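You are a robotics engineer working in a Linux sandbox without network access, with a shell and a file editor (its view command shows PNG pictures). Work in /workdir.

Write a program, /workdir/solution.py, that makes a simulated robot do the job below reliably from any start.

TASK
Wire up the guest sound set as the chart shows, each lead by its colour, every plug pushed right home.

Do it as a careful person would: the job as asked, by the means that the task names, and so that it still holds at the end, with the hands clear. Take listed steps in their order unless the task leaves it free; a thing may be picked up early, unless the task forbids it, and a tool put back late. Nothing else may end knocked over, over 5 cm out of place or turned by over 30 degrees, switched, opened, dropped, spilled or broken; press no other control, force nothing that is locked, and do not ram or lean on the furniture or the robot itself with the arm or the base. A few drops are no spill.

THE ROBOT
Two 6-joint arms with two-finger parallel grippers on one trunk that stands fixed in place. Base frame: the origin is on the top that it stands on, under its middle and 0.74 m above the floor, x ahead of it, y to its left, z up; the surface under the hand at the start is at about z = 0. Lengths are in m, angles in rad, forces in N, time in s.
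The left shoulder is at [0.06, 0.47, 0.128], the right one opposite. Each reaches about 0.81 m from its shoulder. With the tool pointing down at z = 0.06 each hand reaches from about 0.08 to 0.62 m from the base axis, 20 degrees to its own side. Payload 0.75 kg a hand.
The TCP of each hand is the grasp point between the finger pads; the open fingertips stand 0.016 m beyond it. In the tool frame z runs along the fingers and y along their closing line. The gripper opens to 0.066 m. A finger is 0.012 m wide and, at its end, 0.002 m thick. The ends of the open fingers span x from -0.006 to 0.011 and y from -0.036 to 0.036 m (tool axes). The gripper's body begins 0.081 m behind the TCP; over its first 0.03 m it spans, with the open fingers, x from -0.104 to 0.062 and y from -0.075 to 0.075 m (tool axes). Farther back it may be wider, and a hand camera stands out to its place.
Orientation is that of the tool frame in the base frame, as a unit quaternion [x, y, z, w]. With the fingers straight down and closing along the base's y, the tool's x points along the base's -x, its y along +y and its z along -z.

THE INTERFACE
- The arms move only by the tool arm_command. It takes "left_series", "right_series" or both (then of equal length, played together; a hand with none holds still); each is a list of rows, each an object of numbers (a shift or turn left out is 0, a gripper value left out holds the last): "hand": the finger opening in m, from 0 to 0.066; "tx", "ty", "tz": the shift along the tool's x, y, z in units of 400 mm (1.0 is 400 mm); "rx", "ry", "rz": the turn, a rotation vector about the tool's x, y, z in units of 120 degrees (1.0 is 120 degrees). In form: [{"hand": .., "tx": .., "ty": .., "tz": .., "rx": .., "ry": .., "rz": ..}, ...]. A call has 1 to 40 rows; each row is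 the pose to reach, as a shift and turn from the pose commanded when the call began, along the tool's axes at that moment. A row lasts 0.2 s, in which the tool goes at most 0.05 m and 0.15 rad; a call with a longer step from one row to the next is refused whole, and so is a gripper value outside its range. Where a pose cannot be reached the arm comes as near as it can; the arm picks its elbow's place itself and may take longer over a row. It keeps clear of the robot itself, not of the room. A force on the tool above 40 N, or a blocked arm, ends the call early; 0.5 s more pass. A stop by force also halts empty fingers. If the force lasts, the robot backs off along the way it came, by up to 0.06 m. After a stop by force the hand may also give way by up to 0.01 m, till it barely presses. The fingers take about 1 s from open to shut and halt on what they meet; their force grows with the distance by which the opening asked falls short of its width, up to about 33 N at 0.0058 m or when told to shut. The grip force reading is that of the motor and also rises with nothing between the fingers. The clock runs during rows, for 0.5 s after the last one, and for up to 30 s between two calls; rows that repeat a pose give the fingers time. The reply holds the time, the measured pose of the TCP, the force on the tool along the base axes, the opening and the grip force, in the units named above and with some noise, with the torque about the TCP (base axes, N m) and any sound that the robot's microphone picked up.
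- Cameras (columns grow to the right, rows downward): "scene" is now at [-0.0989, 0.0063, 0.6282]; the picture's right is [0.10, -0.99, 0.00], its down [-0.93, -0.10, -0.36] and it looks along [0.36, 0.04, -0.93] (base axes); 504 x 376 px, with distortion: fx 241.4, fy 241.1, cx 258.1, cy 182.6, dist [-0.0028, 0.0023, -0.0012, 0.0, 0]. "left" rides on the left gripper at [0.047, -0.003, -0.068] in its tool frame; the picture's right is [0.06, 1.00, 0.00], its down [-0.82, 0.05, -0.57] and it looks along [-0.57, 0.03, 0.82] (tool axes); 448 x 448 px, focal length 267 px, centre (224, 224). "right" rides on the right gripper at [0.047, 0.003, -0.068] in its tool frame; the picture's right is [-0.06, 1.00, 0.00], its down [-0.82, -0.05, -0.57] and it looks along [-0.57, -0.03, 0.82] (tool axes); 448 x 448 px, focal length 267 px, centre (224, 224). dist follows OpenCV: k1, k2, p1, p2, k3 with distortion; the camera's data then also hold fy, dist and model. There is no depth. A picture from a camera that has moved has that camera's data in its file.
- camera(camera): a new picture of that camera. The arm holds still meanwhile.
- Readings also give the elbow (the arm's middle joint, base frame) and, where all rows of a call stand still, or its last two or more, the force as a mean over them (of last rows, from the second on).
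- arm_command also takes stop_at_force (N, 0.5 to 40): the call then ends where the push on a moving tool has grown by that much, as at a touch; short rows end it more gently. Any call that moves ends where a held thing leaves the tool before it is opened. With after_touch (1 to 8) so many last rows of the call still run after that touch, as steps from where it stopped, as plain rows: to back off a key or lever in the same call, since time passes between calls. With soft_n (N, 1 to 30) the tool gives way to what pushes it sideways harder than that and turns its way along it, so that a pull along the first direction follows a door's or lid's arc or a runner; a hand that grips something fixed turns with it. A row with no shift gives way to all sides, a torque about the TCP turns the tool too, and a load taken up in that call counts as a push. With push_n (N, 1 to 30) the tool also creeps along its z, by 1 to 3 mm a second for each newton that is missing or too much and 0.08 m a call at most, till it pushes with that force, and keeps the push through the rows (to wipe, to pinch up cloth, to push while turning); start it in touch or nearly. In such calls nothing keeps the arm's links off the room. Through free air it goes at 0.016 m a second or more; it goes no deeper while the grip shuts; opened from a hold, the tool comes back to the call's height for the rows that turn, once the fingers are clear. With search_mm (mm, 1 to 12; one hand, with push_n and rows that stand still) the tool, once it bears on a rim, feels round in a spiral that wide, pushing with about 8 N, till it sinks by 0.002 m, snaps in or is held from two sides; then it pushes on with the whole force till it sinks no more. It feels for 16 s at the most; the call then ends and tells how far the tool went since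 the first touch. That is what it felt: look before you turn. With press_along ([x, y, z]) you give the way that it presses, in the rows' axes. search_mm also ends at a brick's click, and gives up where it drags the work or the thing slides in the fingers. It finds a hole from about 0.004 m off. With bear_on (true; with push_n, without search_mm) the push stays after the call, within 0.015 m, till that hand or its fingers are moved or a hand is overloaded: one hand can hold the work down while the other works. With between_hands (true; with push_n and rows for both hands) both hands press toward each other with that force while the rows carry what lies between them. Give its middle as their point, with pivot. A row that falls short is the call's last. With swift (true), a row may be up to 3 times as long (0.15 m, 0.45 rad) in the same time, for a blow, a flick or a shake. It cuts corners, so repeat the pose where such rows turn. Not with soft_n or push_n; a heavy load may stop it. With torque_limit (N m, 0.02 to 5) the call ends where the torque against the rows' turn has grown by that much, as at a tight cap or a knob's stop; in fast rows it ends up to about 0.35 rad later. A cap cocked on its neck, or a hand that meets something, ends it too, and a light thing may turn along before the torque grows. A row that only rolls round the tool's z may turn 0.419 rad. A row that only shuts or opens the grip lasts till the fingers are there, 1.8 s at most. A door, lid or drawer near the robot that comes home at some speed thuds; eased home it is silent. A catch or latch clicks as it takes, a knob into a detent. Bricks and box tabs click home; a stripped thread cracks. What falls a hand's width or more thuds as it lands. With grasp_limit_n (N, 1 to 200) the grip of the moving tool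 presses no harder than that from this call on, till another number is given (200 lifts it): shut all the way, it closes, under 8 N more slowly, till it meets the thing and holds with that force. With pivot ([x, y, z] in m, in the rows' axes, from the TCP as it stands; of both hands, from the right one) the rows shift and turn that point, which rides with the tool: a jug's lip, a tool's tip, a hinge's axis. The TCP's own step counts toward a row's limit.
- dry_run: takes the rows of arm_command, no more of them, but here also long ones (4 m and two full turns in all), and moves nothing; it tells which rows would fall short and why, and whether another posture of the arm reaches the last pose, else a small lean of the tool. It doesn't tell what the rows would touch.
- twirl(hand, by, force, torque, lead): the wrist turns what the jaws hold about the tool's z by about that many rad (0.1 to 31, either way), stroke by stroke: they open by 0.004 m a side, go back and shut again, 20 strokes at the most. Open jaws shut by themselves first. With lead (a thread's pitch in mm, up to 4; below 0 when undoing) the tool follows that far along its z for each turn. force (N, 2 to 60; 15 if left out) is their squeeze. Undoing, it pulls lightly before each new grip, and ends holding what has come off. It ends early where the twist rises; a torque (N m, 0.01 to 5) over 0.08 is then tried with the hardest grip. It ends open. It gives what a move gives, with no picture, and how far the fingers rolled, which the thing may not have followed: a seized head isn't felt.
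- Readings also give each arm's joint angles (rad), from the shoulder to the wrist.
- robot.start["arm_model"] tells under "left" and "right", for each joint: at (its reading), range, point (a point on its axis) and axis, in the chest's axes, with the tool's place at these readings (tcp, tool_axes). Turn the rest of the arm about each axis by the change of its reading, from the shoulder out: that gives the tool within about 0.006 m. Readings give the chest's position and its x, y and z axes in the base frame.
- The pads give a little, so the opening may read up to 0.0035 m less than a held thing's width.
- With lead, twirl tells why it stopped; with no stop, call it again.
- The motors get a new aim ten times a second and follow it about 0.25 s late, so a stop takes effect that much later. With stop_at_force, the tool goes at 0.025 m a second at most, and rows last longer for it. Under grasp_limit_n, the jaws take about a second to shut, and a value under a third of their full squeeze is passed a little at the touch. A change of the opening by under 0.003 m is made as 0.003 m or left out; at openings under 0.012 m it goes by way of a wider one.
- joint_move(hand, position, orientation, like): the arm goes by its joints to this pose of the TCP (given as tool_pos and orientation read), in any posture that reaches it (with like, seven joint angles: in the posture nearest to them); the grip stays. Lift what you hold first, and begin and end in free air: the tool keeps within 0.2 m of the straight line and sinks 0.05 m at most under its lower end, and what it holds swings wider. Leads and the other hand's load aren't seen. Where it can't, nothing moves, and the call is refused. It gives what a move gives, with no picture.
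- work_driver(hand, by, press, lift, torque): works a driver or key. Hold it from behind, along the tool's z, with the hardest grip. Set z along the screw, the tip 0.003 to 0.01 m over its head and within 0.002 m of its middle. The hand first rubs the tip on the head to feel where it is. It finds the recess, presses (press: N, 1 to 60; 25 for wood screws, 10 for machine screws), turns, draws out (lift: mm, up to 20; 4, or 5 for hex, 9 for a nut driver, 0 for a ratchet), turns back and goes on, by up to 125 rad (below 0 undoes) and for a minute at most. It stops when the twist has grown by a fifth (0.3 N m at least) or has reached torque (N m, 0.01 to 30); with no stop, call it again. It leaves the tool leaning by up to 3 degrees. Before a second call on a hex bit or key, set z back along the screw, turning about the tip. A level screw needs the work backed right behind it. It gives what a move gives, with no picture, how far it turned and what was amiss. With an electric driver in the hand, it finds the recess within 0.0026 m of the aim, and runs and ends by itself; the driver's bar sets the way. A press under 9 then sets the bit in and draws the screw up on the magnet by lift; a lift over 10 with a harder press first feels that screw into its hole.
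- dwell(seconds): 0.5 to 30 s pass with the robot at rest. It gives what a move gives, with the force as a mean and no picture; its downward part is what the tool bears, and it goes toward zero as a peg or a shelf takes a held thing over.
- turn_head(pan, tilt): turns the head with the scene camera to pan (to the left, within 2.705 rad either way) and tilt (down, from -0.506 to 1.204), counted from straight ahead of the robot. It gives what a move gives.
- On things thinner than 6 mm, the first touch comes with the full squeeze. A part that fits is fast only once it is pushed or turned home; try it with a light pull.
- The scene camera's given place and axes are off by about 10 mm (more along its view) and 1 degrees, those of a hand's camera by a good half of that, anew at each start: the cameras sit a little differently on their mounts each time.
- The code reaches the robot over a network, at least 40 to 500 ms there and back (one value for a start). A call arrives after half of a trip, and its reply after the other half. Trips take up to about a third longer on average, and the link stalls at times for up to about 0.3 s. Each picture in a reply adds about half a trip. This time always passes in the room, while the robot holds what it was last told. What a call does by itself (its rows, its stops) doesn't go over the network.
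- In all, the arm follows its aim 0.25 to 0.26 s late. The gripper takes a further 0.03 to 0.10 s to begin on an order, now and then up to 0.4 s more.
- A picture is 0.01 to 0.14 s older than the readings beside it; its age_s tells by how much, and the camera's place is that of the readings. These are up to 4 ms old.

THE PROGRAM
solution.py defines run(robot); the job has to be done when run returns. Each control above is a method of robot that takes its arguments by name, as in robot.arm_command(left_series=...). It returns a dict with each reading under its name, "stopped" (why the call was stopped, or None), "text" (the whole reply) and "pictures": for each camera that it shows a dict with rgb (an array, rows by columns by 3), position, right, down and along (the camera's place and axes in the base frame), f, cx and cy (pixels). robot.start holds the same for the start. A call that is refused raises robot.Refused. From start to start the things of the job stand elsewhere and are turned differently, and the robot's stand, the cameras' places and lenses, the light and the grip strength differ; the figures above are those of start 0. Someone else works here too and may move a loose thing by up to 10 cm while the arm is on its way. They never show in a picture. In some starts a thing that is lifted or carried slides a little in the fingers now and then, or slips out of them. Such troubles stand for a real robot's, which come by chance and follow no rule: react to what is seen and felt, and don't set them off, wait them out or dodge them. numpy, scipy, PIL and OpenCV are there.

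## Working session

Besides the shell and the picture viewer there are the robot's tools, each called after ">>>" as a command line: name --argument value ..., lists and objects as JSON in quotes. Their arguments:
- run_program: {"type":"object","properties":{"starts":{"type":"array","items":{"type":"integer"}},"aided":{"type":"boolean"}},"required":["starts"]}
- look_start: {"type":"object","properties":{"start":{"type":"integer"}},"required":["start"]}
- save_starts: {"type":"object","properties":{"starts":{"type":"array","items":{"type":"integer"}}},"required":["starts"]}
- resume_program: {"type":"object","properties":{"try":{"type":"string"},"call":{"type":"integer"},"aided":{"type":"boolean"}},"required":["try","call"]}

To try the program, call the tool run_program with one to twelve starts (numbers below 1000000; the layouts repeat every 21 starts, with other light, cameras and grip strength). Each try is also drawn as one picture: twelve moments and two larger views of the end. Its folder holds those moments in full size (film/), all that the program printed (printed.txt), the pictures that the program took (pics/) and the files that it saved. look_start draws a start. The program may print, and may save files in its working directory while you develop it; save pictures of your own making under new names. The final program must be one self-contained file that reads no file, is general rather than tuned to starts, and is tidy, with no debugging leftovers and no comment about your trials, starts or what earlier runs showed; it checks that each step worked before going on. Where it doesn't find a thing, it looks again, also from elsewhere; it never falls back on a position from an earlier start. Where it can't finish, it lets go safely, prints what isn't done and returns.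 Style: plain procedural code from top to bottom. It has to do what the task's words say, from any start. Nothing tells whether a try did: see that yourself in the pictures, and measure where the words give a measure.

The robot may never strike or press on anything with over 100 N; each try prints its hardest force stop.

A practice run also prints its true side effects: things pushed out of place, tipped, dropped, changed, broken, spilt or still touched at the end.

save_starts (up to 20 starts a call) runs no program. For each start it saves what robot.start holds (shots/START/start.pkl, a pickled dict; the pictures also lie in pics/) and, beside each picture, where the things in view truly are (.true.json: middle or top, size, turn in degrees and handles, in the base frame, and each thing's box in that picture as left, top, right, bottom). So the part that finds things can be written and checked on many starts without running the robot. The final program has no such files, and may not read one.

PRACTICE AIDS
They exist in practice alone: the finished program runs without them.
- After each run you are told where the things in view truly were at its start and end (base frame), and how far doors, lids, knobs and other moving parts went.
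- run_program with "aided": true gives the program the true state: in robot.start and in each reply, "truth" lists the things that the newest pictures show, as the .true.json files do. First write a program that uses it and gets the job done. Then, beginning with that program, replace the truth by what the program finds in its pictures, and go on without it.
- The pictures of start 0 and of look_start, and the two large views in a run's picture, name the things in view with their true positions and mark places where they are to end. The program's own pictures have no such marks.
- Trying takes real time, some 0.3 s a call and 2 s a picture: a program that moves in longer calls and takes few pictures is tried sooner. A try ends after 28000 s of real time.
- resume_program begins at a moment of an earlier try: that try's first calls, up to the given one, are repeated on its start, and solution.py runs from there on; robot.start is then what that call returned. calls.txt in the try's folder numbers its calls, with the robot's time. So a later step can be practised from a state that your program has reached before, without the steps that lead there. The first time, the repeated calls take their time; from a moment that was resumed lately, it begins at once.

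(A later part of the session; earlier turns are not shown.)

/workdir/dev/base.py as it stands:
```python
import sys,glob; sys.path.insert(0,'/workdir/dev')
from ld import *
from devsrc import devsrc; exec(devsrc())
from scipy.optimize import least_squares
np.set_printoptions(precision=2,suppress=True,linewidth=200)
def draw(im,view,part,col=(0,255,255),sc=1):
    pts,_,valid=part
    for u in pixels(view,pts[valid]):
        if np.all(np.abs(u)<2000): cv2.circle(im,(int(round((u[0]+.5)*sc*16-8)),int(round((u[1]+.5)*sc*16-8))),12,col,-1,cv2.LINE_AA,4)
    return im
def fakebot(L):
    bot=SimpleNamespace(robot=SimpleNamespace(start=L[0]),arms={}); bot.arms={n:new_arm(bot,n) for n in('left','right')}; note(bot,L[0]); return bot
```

View /workdir/runs/060_start970012/film.png

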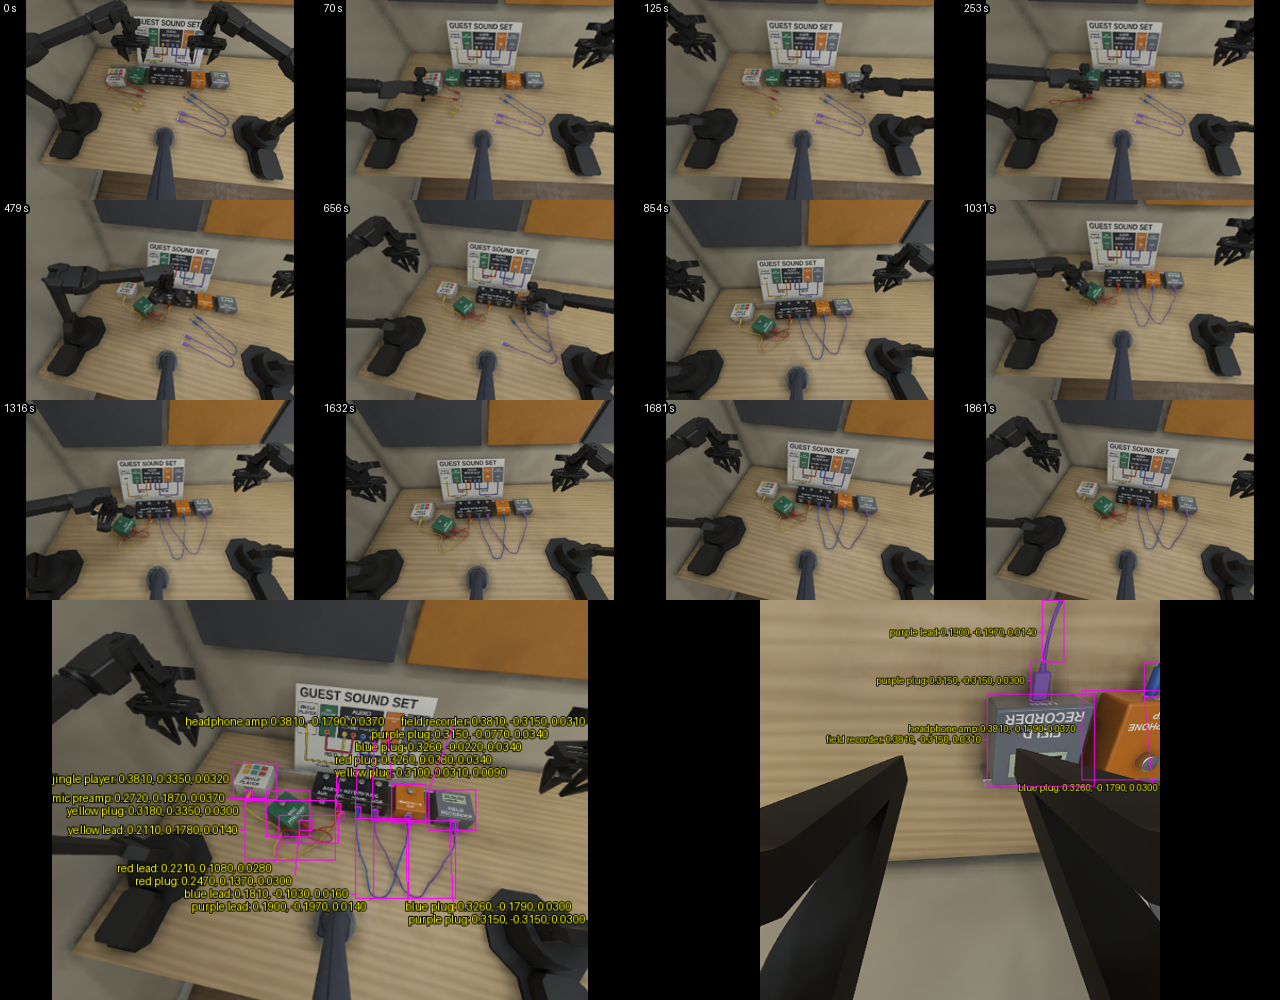

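```bash
cd /workdir; cat src/80_pick.py
```

```text
# ---------------------------------------------------------------- taking a plug

def tool_for(pose, held):
    """The tool's pose that puts a held plug at this pose."""
    R = pose[1] @ held[1].T
    return pose[0] - R @ held[0], R


def held_pose(bot, arm):
    p, R = tool_pose(bot, arm)
    return p + R @ arm.held[0], R @ arm.held[1]


def middle_of(pose):
    return pose[0] - BARREL / 2 * pose[1][:, 0]


def backed_off(pose, by):
    return pose[0] - by * pose[1][:, 2], pose[1]


def settle(bot, arm, pose):
    for _ in range(3):
        if not move(bot, arm, [pose], step=0.015):
            raise Trouble("the %s hand met something" % arm.name)
        if np.linalg.norm(tool_pose(bot, arm)[0] - pose[0]) < 0.0012 or arm.force[2] > 9:
            return


def seek(bot, arm, job, near):
    """Looks over the table, from one place after another, for a plug of the lead; takes the one nearest to a point."""
    front = box_pose(bot.state[bot.boxes["audio interface"].slots])[0]
    for k, (back, aside, heading) in enumerate(LOOKOUTS):
        poses = [(front + [-back + ahead, (aside - inward) * arm.side, 0.16], tool_axes(np.radians(heading * arm.side), -0.3))
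                 for ahead in (0.0, 0.04) for inward in (0.0, 0.04)]
        if travel(bot, arm, poses, 0.066) is None:
            continue
        view = bot.overview = look(bot, arm)
        found = find_plugs(bot, view, job.colour, job.kind, (0.0, view.p[1] - 0.3), (front[0], view.p[1] + 0.3))
        fitted = [fit_lying(view, job.colour, job.kind, pose, 0.003) for score, pose in found if score > (0.65 if k else 0.85)]
        if any(fitted):
            return min(filter(None, fitted), key=lambda pose: np.linalg.norm(middle_of(pose) - near))
    raise Trouble("no loose %s plug is to be seen" % job.colour)


def cords_round(view, job, pose):
    """Places round a lying plug, in its frame, at which another cord or plug shows, on the table or raised."""
    own = np.zeros(view.rgb.shape[:2], np.float32)
    for part in (plug_corners(pose, job.kind, 0.001), corners(pose, [-0.08, -0.004, -0.004], [-BARREL, 0.004, 0.002])):
        cover(view, own, (part - view.p) @ view.R)
    share = np.max([colour_share(view, colour) * (1 - own * (colour == job.colour)) for colour in COLOURS], axis=0)
    grid = table_grid((-0.07, -0.025), (0.04, 0.025), -job.kind.across[1], 0.001)
    seen = [sample(share, world_pixels(view, pose[0] + (grid + height * UP) @ pose[1].T)) for height in (0.003, 0.009)]
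    return grid[np.max(seen, axis=0) > 0.6]


def within(cords, back, front, aside):
    return cords[(cords[:, 0] > back) & (cords[:, 0] < front) & (np.abs(cords[:, 1]) < aside)]


def grasp_pose(pose, kind, grasp):
    """The tool's pose with its fingers astride a lying plug and their lowest corner a little above the table."""
    pitch = pose[1][2, 0] - np.clip(pose[1][2, 0], -0.09, 0.09)
    R = tool_axes(heading_of(pose[1][:, 0]) + grasp.turn, grasp.tilt + pitch * np.cos(grasp.turn), grasp.lean)
    drop = 0.005 * abs(R[2, 0]) + (grasp.gap / 2 + 0.002) * abs(R[2, 1])
    depth = (kind.across[1] - grasp.floor - drop) / -R[2, 2]
    return pose[0] + grasp.station * pose[1][:, 0] + depth * R[:, 2] - R @ PAD, R


def plan_grasp(bot, arm, kind, pose, cords, failed):
    """The plainest grasp that has room and pinches no cord. Only a firm one serves to plug in; the others, to move the plug."""
    grasps, crossed = [], len(within(cords, -0.045, kind.pin, 0.002)) > 8
    over_cords = 0.006 if kind.flat else kind.across[1] - 0.0012
    for station, spare in product((-0.019, -0.023, -0.015, -0.01, -0.005, -0.038, -0.046, -0.054), (0.014, 0.01, 0.006)):
        gap = spare + (2 * kind.across[0] if station > -BARREL else 0.006)
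        fouled = len(within(cords, station - 0.009, station + 0.006, gap / 2 + 0.002))
        for (tilt, floor), lean, back in product(((15, 0.0003), (22, 0.0003), (8, 0.0003), (3, over_cords), (-12, 0.0003)),
                                                 (0, 6, -6, 12, -12, 18, -18, 25, -25), (0, 1)):
            pinched = 0 if floor > 0.002 and not crossed else fouled
            pinched += 60 * sum(abs(station - old.station) < 0.006 and floor <= old.floor for old in failed)
            firm = -0.025 < station < -0.012 and tilt > 5 and not back and pinched < 10
            cost = (abs(station + 0.019) * 100 + (0.014 - spare) * (150 if lean == 0 else -50) + abs(lean) * 0.3
                    + abs(tilt - 15) * 0.15 + 4 * (not firm) + 8 * back + 1.5 * np.sqrt(pinched))
            holds_barrel, holds_cord = abs(lean) < 10 or not kind.flat, tilt > 10 and not back
            if holds_barrel if station > -BARREL else holds_cord:
                grasps.append((cost, SimpleNamespace(station=station, gap=gap, tilt=np.radians(tilt), lean=np.radians(lean),
                                                     floor=floor, turn=np.pi * back, firm=firm)))
    points = {gap: hand_points(gap) for gap in {grasp.gap for _, grasp in grasps}}
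    for _, grasp in sorted(grasps, key=lambda pair: pair[0]):
        goal = grasp_pose(pose, kind, grasp)
        if all(fits(bot, arm, backed_off(goal, by), points[grasp.gap], 0.003) for by in (0.0, 0.04)):
            return grasp
    raise Trouble("the fingers have no room round the plug")


def see_held(arm, view):
    """Measures how the plug lies in the fingers, and hides it from the search for the box."""
    kind, (eye, axes) = arm.job.kind, arm.mount
    near, hidden = (axes.T @ (arm.held[0] - eye), axes.T @ arm.held[1]), finger_mask(view, arm.mount, arm.gap, 1)
    for spread in ([0.02, 0.06, 0.03, 0.002, 0.001, 0.002], [0.04, 0.2, 0.06, 0.007, 0.001, 0.004]):
        (t, R), share = fit_plug(view, arm.job.colour, kind, near, np.array(spread), hidden)
        if share > 0.85:
            break
    if share < 0.6 or arm.gap < EMPTY_GAP:
        raise Trouble("the %s plug is not in the fingers" % arm.job.colour)
    arm.held = eye + axes @ t, axes @ R
    cover(view, view.hidden, plug_corners((t, R), kind, 0.002))
    cover(view, view.hidden, corners((t, R), np.r_[0.0, np.negative(kind.hole)], np.r_[kind.pin + 0.0005, kind.hole]))


def pad_on_plug(arm):
    return arm.held[1].T @ (PAD - arm.held[0])


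def holds_well(arm, slack=0.0):
    """Whether the pads lie squarely on the barrel's rear half, so that the plug can be pushed home."""
    station, _, height = pad_on_plug(arm)
    tilt, ahead = np.arcsin(arm.held[1][2, 0]), arm.held[1][0, 0] < 0
    return (ahead and -0.028 - slack < station < -0.0115 + slack and height < -0.0018 + slack + arm.job.slack
            and 0.08 - 30 * slack < tilt < 0.5 + 30 * slack and arm.gap < 2 * arm.job.kind.across[0] + 0.001)


def close_on(bot, arm, job, pose, force=200):
    """Shuts the fingers on a plug that lies at this pose between them."""
    p, R = tool_pose(bot, arm)
    along = unit(R.T @ pose[1][:, 0] * [1, 0, 1])
    side = np.array([0.0, -np.sign(along[0]), 0.0])
    arm.job, arm.held = job, (R.T @ (pose[0] - p) * [1, 0, 1], np.column_stack([along, side, np.cross(along, side)]))
    set_grip(bot, arm, 0.0, force)
    if arm.gap < EMPTY_GAP:
        raise Trouble("the fingers missed the %s plug" % job.colour)


def let_go(bot, arm):
    """Opens the fingers a little and draws them up off the plug."""
    set_grip(bot, arm, min(0.066, max(arm.gap, 0.012) + 0.009))
    arm.held = arm.job = None
    q, above = true_joints(bot, arm), backed_off(tool_pose(bot, arm), 0.022)
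    move(bot, arm, [above if joint_path(arm, q, [above], 0.012) else swung_up(arm, q, 0.022)], step=0.012)


def lift(bot, arm, pose, station, cords):
    """Lifts the plug off the table; from under a cord it is first drawn out lengthwise."""
    (p, R), kind = tool_pose(bot, arm), arm.job.kind
    ways, over = [[backed_off((p, R), 0.025)]], within(cords, -BARREL - RELIEF, kind.pin, 0.002)[:, 0]
    if len(over) > 8:
        length = over.min() - kind.pin - 0.015 if over.mean() > station else over.max() + BARREL + RELIEF + 0.01
        free = p + 0.002 * UP + length * level(heading_of(pose[1][:, 0])), R
        ways.insert(0, [(p + 0.002 * UP, R), free, backed_off(free, 0.025)])
    way = next((way for way in ways if passable(bot, arm, true_joints(bot, arm), way, arm_points(arm, arm.gap), 0.0)), ways[-1])
    if not move(bot, arm, way, step=0.012):
        raise Trouble("the %s plug did not come up" % arm.job.colour)


def grab(bot, arm, job, pose):
    """Steers the fingers down round a lying plug, shuts them and lifts it; tells whether it is fit to be plugged in.

    Where the fingers catch a cord along with the plug, they let go again. A grasp counts as failed till the plug is up.
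    """
    cords, grasp = np.zeros((0, 3)), None
    for height, slip in ((0.04, 0.004), (0.012, 0.002)):
        last, grasp = grasp, plan_grasp(bot, arm, job.kind, pose, cords, job.failed)
        goal = grasp_pose(pose, job.kind, grasp)
        if last is None or last.turn != grasp.turn:
            if travel(bot, arm, [backed_off(goal, 0.04)], grasp.gap, 0.003) is None:
                raise Trouble("the %s hand has no free way to the %s plug" % (arm.name, job.colour))
        if last is not None:
            move(bot, arm, [backed_off(goal, by) for by in (0.03, height)], max(grasp.gap, 0.018))
        view = look(bot, arm)
        pose = fit_lying(view, job.colour, job.kind, pose, slip)
        if pose is None or pose[0][2] > 0.75 * SOCKET_HEIGHT:
            raise Trouble("no loose %s plug lies where one was seen" % job.colour)
        if last is None:
            cords = cords_round(view, job, pose)
    if grasp.gap < 0.018:
        set_grip(bot, arm, grasp.gap)
    job.failed.append(grasp)
    settle(bot, arm, grasp_pose(pose, job.kind, grasp))
    close_on(bot, arm, job, pose, 200 if grasp.firm else 12)
    if arm.gap > (2 * job.kind.across[0] - 0.0001 if grasp.station > -BARREL else 0.0085) and len(job.failed) < 3:
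        let_go(bot, arm)
        return False
    lift(bot, arm, pose, grasp.station, cords)
    job.failed.clear()
    if not grasp.firm:
        return False
    see_held(arm, look(bot, arm))
    if holds_well(arm):
        return True
    job.slack = min(0.003, job.slack + 0.001)
    return False


def clear_spots(bot, arm, kind, near):
    """Poses for a plug on the bare table, well off the boxes, the best first.

    A good one is bare and near, has not been tried, and leaves a plugged-in cord slack, should the fingers be in its loop.
    """
    view = bot.overview
    taken = np.maximum(np.max([colour_share(view, colour) for colour in COLOURS], axis=0), 0.05 * view.hidden)
    front = min(bot.state[box.slots][0] for box in bot.boxes.values())
    centres = table_grid((0.12, near[0][1] - 0.15), (front - 0.06, near[0][1] + 0.15), 0.003, 0.015).reshape(-1, 3)
    anchors = [socket_pose(bot, job.box, job.y)[0] for job in bot.jobs
               if job.inside and job.arm is arm and job.colour != arm.job.colour]
    tried = sum(np.exp(-((centres - place) ** 2).sum(1) / 0.06 ** 2) for place in arm.job.laid)
    zone, spots = block((-0.045, -0.022, 0.0), (kind.pin, 0.022, 0.0), 0.003), []
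    for heading in np.radians([0, -45, -90]) * arm.side:
        uv = world_pixels(view, centres[:, None] + zone @ turn(UP * heading).T)
        span = sum(np.linalg.norm(centres - BARREL * level(heading) - anchor, axis=1) for anchor in anchors)
        cost = (30 * np.where(in_picture(view, uv), sample(taken, uv), 0.05).mean(1)
                + 8 * np.linalg.norm(centres - near[0], axis=1) + 0.4 * abs(wrap(heading - heading_of(near[1][:, 0])))
                + tried + 50 * np.maximum(0, span - SLACK_CORD))
        spots += [(price, centre, heading) for price, centre in zip(cost, centres)]
    spots.sort(key=lambda spot: spot[0])
    return [(centre * [1, 1, 0] + kind.across[1] * UP, turn(UP * heading)) for _, centre, heading in spots[:150]]


def put_down(bot, arm, near=None):
    """Lays the held plug on a bare part of the table, near a pose or its own, and lets go; returns its place there."""
    kind, points = arm.job.kind, hand_points(0.035)

    def over(spot):
        p, R = tool_for(spot, arm.held)
        heading = heading_of(R[:, 1]) - np.pi / 2
        tilt = np.arcsin(R[:, 2] @ level(heading))
        kept = np.clip(tilt, -0.2, 0.45)
        return p + (0.012 + 0.04 * abs(tilt - kept)) * UP, tool_axes(heading, kept)

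    goals = (goal for goal in map(over, clear_spots(bot, arm, kind, near or held_pose(bot, arm)))
             if all(fits(bot, arm, backed_off(goal, by), points, 0.012) for by in (0.0, 0.025)))
    travel(bot, arm, goals, None, 0.004)
    p, R = tool_pose(bot, arm)
    lowest = min(((plug_points(kind) @ arm.held[1].T + arm.held[0]) @ R.T)[:, 2].min(), (FINGER @ R.T)[:, 2].min())
    shift(bot, arm, UP * (0.001 - lowest - p[2]), step=0.01, stop_at_force=12.0)
    place = held_pose(bot, arm)[0]
    arm.job.laid.append(place)
    let_go(bot, arm)
    return place


def clear_way(bot, arm, job):
    """Moves outward a loose plug of another lead that lies before the socket, where this lead's cord would come down on it.

    It is tried once for each socket. Tells whether there was such a plug.
    """
    p = socket_pose(bot, job.box, job.y)[0]
    others = [other for other in bot.jobs if other.arm is arm and other.colour != job.colour and not other.inside]
    if job.cleared or not others:
        return False
    job.cleared, other = True, others[0]
    for score, pose in find_plugs(bot, bot.overview, other.colour, other.kind, p[:2] - [0.15, 0.03], p[:2] + [0.0, 0.03]):
        if score > 0.85 and np.all(np.abs(middle_of(pose) - p) < [0.15, 0.035, 0.05]):
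            grab(bot, arm, other, pose)
            if arm.held is not None:
                put_down(bot, arm, (p + [-0.17, 0.09 * arm.side, -p[2]], pose[1]))
            return True
    return False


def take(bot, arm, job):
    """Ends with a plug of the job's lead held well; one that cannot be taken so is first moved to a better place.

    A cord that is moved may draw a small box along, so such boxes are measured anew.
    """
    near = np.array([2.0, 0.0, 0.0])
    for k in range(6):
        for other in bot.jobs:
            if other.inside and other.arm is arm and len(other.box.sockets) == 1 and (k or other.colour == job.colour):
                survey(bot, arm, other.box)
        pose = seek(bot, arm, job, near)
        if clear_way(bot, arm, job):
            continue
        if grab(bot, arm, job, pose):
            return
        near = pose[0] if arm.held is None else put_down(bot, arm)
    raise Trouble("the %s plug cannot be taken squarely" % job.colour)
```

```bash
cd /workdir; cat src/85_insert.py src/90_job.py src/70_boxes.py
```

```text
# ---------------------------------------------------------------- plugging in

def held_tip(arm):
    return arm.held[0] + arm.job.kind.pin * arm.held[1][:, 0]


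def tool_at(bot, arm, job, depth):
    """The tool's pose that puts the held plug's tip this deep into its socket. A very small turn is not worth making."""
    (p, R), axes = socket_pose(bot, job.box, job.y), tool_pose(bot, arm)[1]
    wanted = R @ turn([job.roll, 0.0, 0.0]) @ arm.held[1].T
    axes = axes if np.linalg.norm(turn_of(wanted @ axes.T)) < 0.014 else wanted
    return p + depth * R[:, 0] - axes @ held_tip(arm), axes


def tip_of(bot, arm, job):
    """Where the held plug's tip is in its socket's frame."""
    (p, R), (socket, axes) = tool_pose(bot, arm), socket_pose(bot, job.box, job.y)
    return axes.T @ (p + R @ held_tip(arm) - socket)


def cord_on_pin(arm, view):
    """Whether a cord hangs across the held plug's pin, where it would be pinched. Very dark pixels have no sure colour."""
    kind, (eye, axes), barrel = arm.job.kind, arm.mount, np.zeros_like(view.hidden)
    t, R = axes.T @ (arm.held[0] - eye), axes.T @ arm.held[1]
    cover(view, barrel, plug_corners((t, R), kind, 0.0003))
    ridge = pixels(view, t + kind.hole[1] * R[:, 2] + np.arange(0.0, kind.pin, 0.001)[None, :, None] * R[:, 0])
    coloured = np.max([sample(colour_share(view, colour), ridge) for colour in COLOURS], axis=0)
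    return coloured[(sample(barrel, ridge) < 0.01) & (sample(view.smooth, ridge).max(2) > 35)].sum() > 1.3


def watch(bot, arm, job):
    """Measures plug and socket in one picture."""
    view = look(bot, arm)
    see_held(arm, view)
    if cord_on_pin(arm, view):
        raise Trouble("a cord hangs on the %s plug's pin" % job.colour)
    if not see_box(bot, arm, view, job.box):
        loosen(bot, job.box.slots, [0.01, 0.01, 0.05])
        if not see_box(bot, arm, view, job.box, 30000):
            raise Trouble("the %s is not where it was" % job.box.name)


def bring(bot, arm, job):
    """Carries the plug to just before its socket; rolls it about its axis if the arm needs the room or the reach."""
    points, rolls = hand_points(arm.gap + 0.009), (0,) if job.kind.flat else (0, 8, -8, 16, -16, 24, -24)
    for bend, job.roll in product((ELBOW_BEND, 0.0), np.radians(rolls)):
        home = tool_at(bot, arm, job, job.kind.pin)
        if fits(bot, arm, home, points, 0.002) and posture(arm, home)[2] > bend:
            if travel(bot, arm, [tool_at(bot, arm, job, -0.025)], None, 0.004) is not None:
                break
    else:
        raise Trouble("the %s plug has no free way to the %s" % (job.colour, job.box.name))
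    watch(bot, arm, job)
    if not is_seated(bot, job.box):
        raise Trouble("the %s has been moved" % job.box.name)


def step_to(bot, arm, job, depth):
    move(bot, arm, [tool_at(bot, arm, job, depth)], step=0.012)


def steer(bot, arm, job):
    """Brings the tip onto the socket's mouth. It always goes forward, since joints that turn back land less exactly."""
    for k in range(12):
        if not holds_well(arm, 0.0012):
            raise Trouble("the %s plug has slid in the fingers" % job.colour)
        depth = tip_of(bot, arm, job)[0]
        if depth > -0.0015:
            step_to(bot, arm, job, -0.014)
            depth = tip_of(bot, arm, job)[0]
        step_to(bot, arm, job, depth + max(0.0012, -0.5 * depth - 0.0005))
        watch(bot, arm, job)
        tip = tip_of(bot, arm, job)
        if tip[0] > -0.006 and np.hypot(*tip[1:]) < 0.0007 + 0.00015 * k:
            return
    raise Trouble("the %s plug does not come onto its socket" % job.colour)


def push_in(bot, arm, job, most, mouth):
    """Pushes the held plug along its socket's axis; tells whether it snapped home."""
    way = socket_pose(bot, job.box, job.y)[1][:, 0]
    far = job.kind.pin + min(0.005, -0.01 - pad_on_plug(arm)[0])
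    return thrust(bot, arm, tool_at(bot, arm, job, 0.0), held_tip(arm), way, 0.0025, far, most, mouth)


def insert(bot, arm, job):
    """Plugs the held plug in, as far as the grip on its barrel can push it, and lets go."""
    bring(bot, arm, job)
    for _ in range(4):
        steer(bot, arm, job)
        for _ in range(3):
            job.inside = True
            if push_in(bot, arm, job, 24, MOUTH):
                return let_go(bot, arm)
            view = look(bot, arm)
            see_held(arm, view)
            see_box(bot, arm, view, job.box)
            depth = tip_of(bot, arm, job)[0]
            job.inside = depth > MOUTH
            if not job.inside or not holds_well(arm):
                break
        if depth > 0.5 * job.kind.pin:
            return let_go(bot, arm)
        step_to(bot, arm, job, -0.012)
        job.inside = False
        watch(bot, arm, job)
    raise Trouble("the %s plug does not enter the %s" % (job.colour, job.box.name))


def look_closer(bot, arm, job):
    """Corrects the place of a plug in its socket across the line of sight; its distance does not show well enough."""
    view = look(bot, arm)
    see_box(bot, arm, view, job.box)
    near = view.R.T @ (job.pose[0] - view.p), view.R.T @ job.pose[1]
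    seen, share = fit_plug(view, job.colour, job.kind, near, np.array([0.02, 0.03, 0.03, 0.003, 0.002, 0.002]), view.hidden)
    if share < 0.6:
        raise Trouble("the %s plug is not under the fingers" % job.colour)
    miss, sight = middle_of(seen) - middle_of(near), unit(middle_of(seen))
    job.pose = job.pose[0] + view.R @ (miss - (miss @ sight) * sight), job.pose[1]


def behind_barrel(pose, axes):
    """The tool's pose, with these axes, that has the fingers astride a plug's strain relief."""
    return pose[0] - (BARREL + RELIEF) * pose[1][:, 0] + 0.0065 * axes[:, 2] - axes @ PAD, axes


def shove(bot, arm, job):
    """Pushes home a plug that stands out: shut on the strain relief, the fingers bear on the barrel's back."""
    way = socket_pose(bot, job.box, job.y)[1][:, 0]
    goals = [behind_barrel(job.pose, tool_axes(heading_of(way), *angles)) for angles in leanings((20, 26), (0, 8, 16, 24))]
    ends = (backed_off(goal, 0.015) for goal in goals if posture(arm, (goal[0] + job.out * way, goal[1])) is not None)
    above = travel(bot, arm, ends, 0.02, 0.002)
    if above is None:
        raise Trouble("the %s hand has no free way to the %s" % (arm.name, job.box.name))
    look_closer(bot, arm, job)
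    settle(bot, arm, behind_barrel(job.pose, above[1]))
    close_on(bot, arm, job, job.pose)
    job.roll = turn_of(socket_pose(bot, job.box, job.y)[1].T @ held_pose(bot, arm)[1])[0]
    push_in(bot, arm, job, 30, -np.inf)
    job.shoves += 1
    let_go(bot, arm)


def inspect(bot, arm, job):
    """Looks at a socket and notes whether its plug is in it, and how far that still stands out."""
    view = survey(bot, arm, job.box, job.y)
    p, R = socket_pose(bot, job.box, job.y)
    for out, spread in ((0.002, [0.02, 0.02, 0.02, 0.004, 0.0005, 0.0003]),
                        (job.kind.pin / 2, [0.05, 0.06, 0.05, 0.3 * job.kind.pin, 0.001, 0.001])):
        near = view.R.T @ (p - out * R[:, 0] - view.p), view.R.T @ R
        (t, axes), share = fit_plug(view, job.colour, job.kind, near, np.array(spread), view.hidden)
        if share > 0.85:
            break
    job.pose = view.p + view.R @ t, view.R @ axes
    job.inside, job.out = share > 0.6, (p - job.pose[0]) @ R[:, 0]
    job.home = job.inside and job.out < job.kind.home + 0.0003 * min(2, job.shoves)


# ---------------------------------------------------------------- the job

def connect(bot, job):
    """Does whatever one socket still needs, and ends with a look at it."""
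    arm = job.arm
    for other in bot.arms.values():
        if other is not arm:
            park(bot, other)
    if arm.mount is None:
        calibrate_hand(bot, arm)
    inspect(bot, arm, job)
    if not is_seated(bot, job.box):
        seat(bot, arm, job.box)
        inspect(bot, arm, job)
    if not job.inside:
        take(bot, arm, job)
        insert(bot, arm, job)
        inspect(bot, arm, job)
    if job.inside and not job.home:
        shove(bot, arm, job)
        inspect(bot, arm, job)
        if job.inside and not job.home:
            # The arm on the socket's own side can push harder.
            job.arm = bot.arms["left" if job.pose[0][1] > 0 else "right"]


def recover(bot, arm):
    """Frees a hand after a failed step: a plug that is partly in stays there, any other is laid on the table."""
    arm.aim = arm.q + np.clip(arm.aim - arm.q, -arm.band, arm.band)
    holding = arm.held is not None and arm.gap > EMPTY_GAP and not arm.job.inside
    if not (holding and attempt(bot, put_down, arm)):
        attempt(bot, let_go, arm)


def attempt(bot, step, *arguments):
    """Runs a step and tells whether it went through."""
    try:
        step(bot, *arguments)
    except (Trouble, bot.robot.Refused) as trouble:
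        bot.trouble = str(trouble)
        return False
    return True


def run(robot):
    bot = new_bot(robot)
    for _ in range(3):
        if attempt(bot, prepare):
            break
        for arm in bot.arms.values():
            recover(bot, arm)
    # The rounds go on till one finds every plug home without having pushed anything.
    for _ in range(5):
        bot.pushed = False
        for job in bot.jobs:
            for _ in range(3):
                if not attempt(bot, connect, job):
                    recover(bot, job.arm)
                elif job.home:
                    break
        if not bot.pushed and all(job.home for job in bot.jobs):
            break
    for arm in bot.arms.values():
        if not attempt(bot, park, arm):
            recover(bot, arm)
            attempt(bot, park, arm)
    if not bot.jobs:
        print("Not done: nothing is wired, since %s." % bot.trouble)
    for job in bot.jobs:
        if not job.home:
            print("Not done: the %s plug is not home in the %s's %s socket." % (job.colour, job.box.name, job.label))
# ---------------------------------------------------------------- the boxes

def calibrate_hand(bot, arm):
    """Finds how the hand's camera sits on its mount, and its colour cast, over the bare table."""
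    for x, y, heading in ((0.2, 0.22, -0.6), (0.22, 0.15, -1.2), (0.24, 0.28, -0.2)):
        travel(bot, arm, [(np.array([x, y * arm.side, 0.15]), tool_axes(heading * arm.side, -0.1))], 0.034)
        view = make_view(bot.robot.camera(camera=arm.name)["pictures"][arm.name])
        given = arm.R.T @ (view.p - arm.p), arm.R.T @ view.R
        arm.mount, arm.wood = fit_mount(view, given, arm.gap), table_colour(view)
        if arm.mount is not None:
            return
    arm.mount = given


def spot_boxes(bot):
    """The boxes' places as the head sees them, each time turned another way, with both arms out of its view."""
    for arm in bot.arms.values():
        park(bot, arm)
    for pan, tilt in islice(bot.head_poses, len(HEAD_POSES)):
        bot.robot.turn_head(pan=pan, tilt=tilt)
        places = find_boxes(bot, scene_view(bot))
        if places is not None:
            return places
    raise Trouble("the five boxes are not to be seen")


def survey(bot, arm, box, y=0.0):
    """Measures a box with the empty hand's camera; if it is not where it was, the head looks for it first."""
    for back, up, again in ((0.05, 0.07, False), (0.07, 0.12, False), (0.07, 0.1, True), (0.09, 0.09, False)):
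        if again:
            set_box(bot, box, spot_boxes(bot)[box.name] + bot.scene_shift, [0.01, 0.01, 0.05])
        p, R = socket_pose(bot, box, y)
        poses = [(p + R @ [-back, -aside * arm.side, up + rise],
                  tool_axes(heading_of(R[:, 0]) + 7 * aside * arm.side, tilt, lean))
                 for rise in (0.0, 0.03) for aside in (0.0, 0.03, 0.06) for tilt, lean in leanings((8, 0, -7), (0, 10))]
        if travel(bot, arm, poses, 0.06) is not None:
            view = look(bot, arm)
            if see_box(bot, arm, view, box, 30000):
                return view
            loosen(bot, box.slots, [0.012, 0.012, 0.06])
    raise Trouble("the %s is not to be found" % box.name)


def push_box(bot, arm, box, aside, goal):
    """Pushes a box's front with the open fingertips, so far aside of its middle, toward a goal; then measures it anew."""
    (p, R), heading, gap = box_pose(bot.state[box.slots]), bot.state[box.slots][2], 0.045
    course, facing = np.clip([heading_of(goal - p), 0.0], heading - 0.45, heading + 0.45)
    way, offset, askew = level(course), aside * R[:, 1], 0.03 * abs(heading - facing)
    axes = [tool_axes(facing, tilt, lean) for tilt, lean in leanings((26, 22), (0, 7, 14, 21))]
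    poses = [(p + offset - (before + askew) * way + UP * (height + gap / 2 * abs(tool[2, 1])) - tool @ PAD, tool)
             for height in (0.024, 0.046) for tool in axes for before in (0.02, 0.012)]
    start = travel(bot, arm, poses, gap, 0.002)
    if start is not None:
        thrust(bot, arm, tool_pose(bot, arm), PAD, way, 0.008, (goal + offset - start[0] - start[1] @ PAD) @ way, box.push)
        end, tool = tool_pose(bot, arm)
        set_box(bot, box, [*(end + tool @ FINGER[1] - offset)[:2], facing], [0.004, 0.01, 0.07])
        shift(bot, arm, 0.012 * UP - 0.018 * level(facing))
        survey(bot, arm, box)


def seat(bot, arm, box):
    """Slides a box back against the rail, so that it stands firm when a plug is pushed in.

    One that was drawn out of the row first goes toward its place. If it ends askew, it is pushed again nearer to the
    corner that stands out.
    """
    if box.seated_at is not None and abs(bot.state[box.slots][1] - box.seated_at[1]) > 0.012:
        push_box(bot, arm, box, 0.0, box_pose(box.seated_at - [0.02, 0.0, 0.0])[0])
    for aside in (0.0, 0.01, 0.016):
        x, y, heading = bot.state[box.slots]
        if aside and abs(heading) < 0.07:
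            break
        push_box(bot, arm, box, aside * np.sign(heading), np.array([x + 0.14, y, 0.0]))
    box.seated_at = bot.state[box.slots]


def is_seated(bot, box):
    return box.seated_at is not None and np.all(np.abs(bot.state[box.slots] - box.seated_at) < [0.018, 0.03, 0.1])


def prepare(bot):
    """Finds the boxes, reads the chart, has each arm learn its camera and its own errors, and seats the boxes."""
    places = spot_boxes(bot)
    for name, box in bot.boxes.items():
        set_box(bot, box, places[name], [0.007, 0.008, 0.045])
    for axis in (12, 13):
        bot.cov[axis::3, axis::3] += 0.013 ** 2
    bot.jobs, bot.scene_shift = read_chart(bot), np.zeros(3)
    for arm, names in zip(bot.arms.values(), (("mic preamp", "audio interface", "jingle player"),
                                              ("headphone amp", "field recorder"))):
        calibrate_hand(bot, arm)
        for name in names:
            survey(bot, arm, bot.boxes[name])
            bot.scene_shift += (bot.state[bot.boxes[name].slots] - places[name]) * [1, 1, 0] / len(places)
        for name in names:
            seat(bot, arm, bot.boxes[name])
        park(bot, arm)
```

```bash
cd /workdir; cat dev/show.py; ls runs/060_start970012/pics | grep png | awk -F_ '$1>=203 && $1<=292' | tr '\n' ' '; echo; sed -n 252,292p runs/060_start970012/calls.txt | cut -c1-200
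```

```text
# usage: show.py run cols scale [crop x0 y0 x1 y1 (upright)] -- indices/tags
exec(open('/workdir/dev/base.py').read())
run,cols,sc=sys.argv[1],int(sys.argv[2]),float(sys.argv[3]); rest=sys.argv[4:]; crop=None
if rest and rest[0]=='crop': crop=list(map(int,rest[1:5])); rest=rest[5:]
L=[r for r in load(run) if r.get('pictures') and r['call']=='camera']
if not rest: print([(r['n'],r.get('tag','')) for r in L]); sys.exit()
want=[]
for a in rest:
    if '-' in a and a.replace('-','').isdigit(): lo,hi=map(int,a.split('-')); want+=[r for r in L if lo<=r['n']<=hi]
    elif a.isdigit(): want+=[r for r in L if r['n']==int(a)]
    else: want+=[r for r in L if r.get('tag','').startswith(a)]
ims=[]
for r in want:
    (cam,c),=r['pictures'].items(); v=make_view(c); im=cv2.resize(np.clip(255*(bgr(c)/255)**.8,0,255).astype('u1'),None,fx=sc,fy=sc,interpolation=cv2.INTER_CUBIC if sc>1 else cv2.INTER_AREA)
    V=r.get('view',{})
    if 'report' in V:
        for p,col in zip(V['report'][4],[(0,255,255),(0,0,255),(0,255,0)]): draw(im,v,p,col,sc)
    if 'plug_report' in V: draw(im,v,V['plug_report'][4][0],(255,255,0),sc)
    if cam!='scene':
        im=up(im)
        if crop: im=im[int(crop[1]*sc):int(crop[3]*sc),int(crop[0]*sc):int(crop[2]*sc)].copy()
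    ims.append(label(im,'%d %s'%(r['n'],r.get('tag',''))))
sheet(ims,cols)
203_left.png 206_left.png 208_left.png 233_left.png 235_left.png 238_left.png 240_left.png 242_left.png 244_left.png 249_left.png 251_left.png 253_left.png 255_left.png 257_left.png 259_left.png 261_left.png 263_left.png 288_left.png 290_left.png 292_left.png 
252 358.0 s camera
253 360.7 s arm_command
254 360.9 s camera
255 364.6 s arm_command
256 364.8 s camera
257 370.1 s arm_command
258 370.3 s camera
259 376.3 s arm_command
260 376.5 s camera
261 378.8 s arm_command
262 379.0 s camera
263 380.2 s arm_command
264 381.8 s arm_command
265 383.4 s arm_command
266 384.6 s arm_command
267 386.1 s arm_command
268 388.9 s arm_command
269 390.9 s arm_command
270 392.1 s arm_command
271 393.4 s arm_command
272 398.0 s arm_command
273 398.3 s camera
274 401.1 s arm_command
275 401.3 s camera
276 403.7 s arm_command
277 403.9 s camera
278 407.8 s arm_command
279 409.1 s turn_head
280 409.3 s camera
281 416.3 s arm_command
282 416.5 s camera
283 418.9 s arm_command
284 419.1 s camera
285 420.7 s arm_command
286 422.0 s arm_command
287 425.0 s arm_command
288 425.2 s camera
289 427.8 s arm_command
290 428.0 s camera
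291 431.4 s arm_command
292 432.5 s arm_command
```

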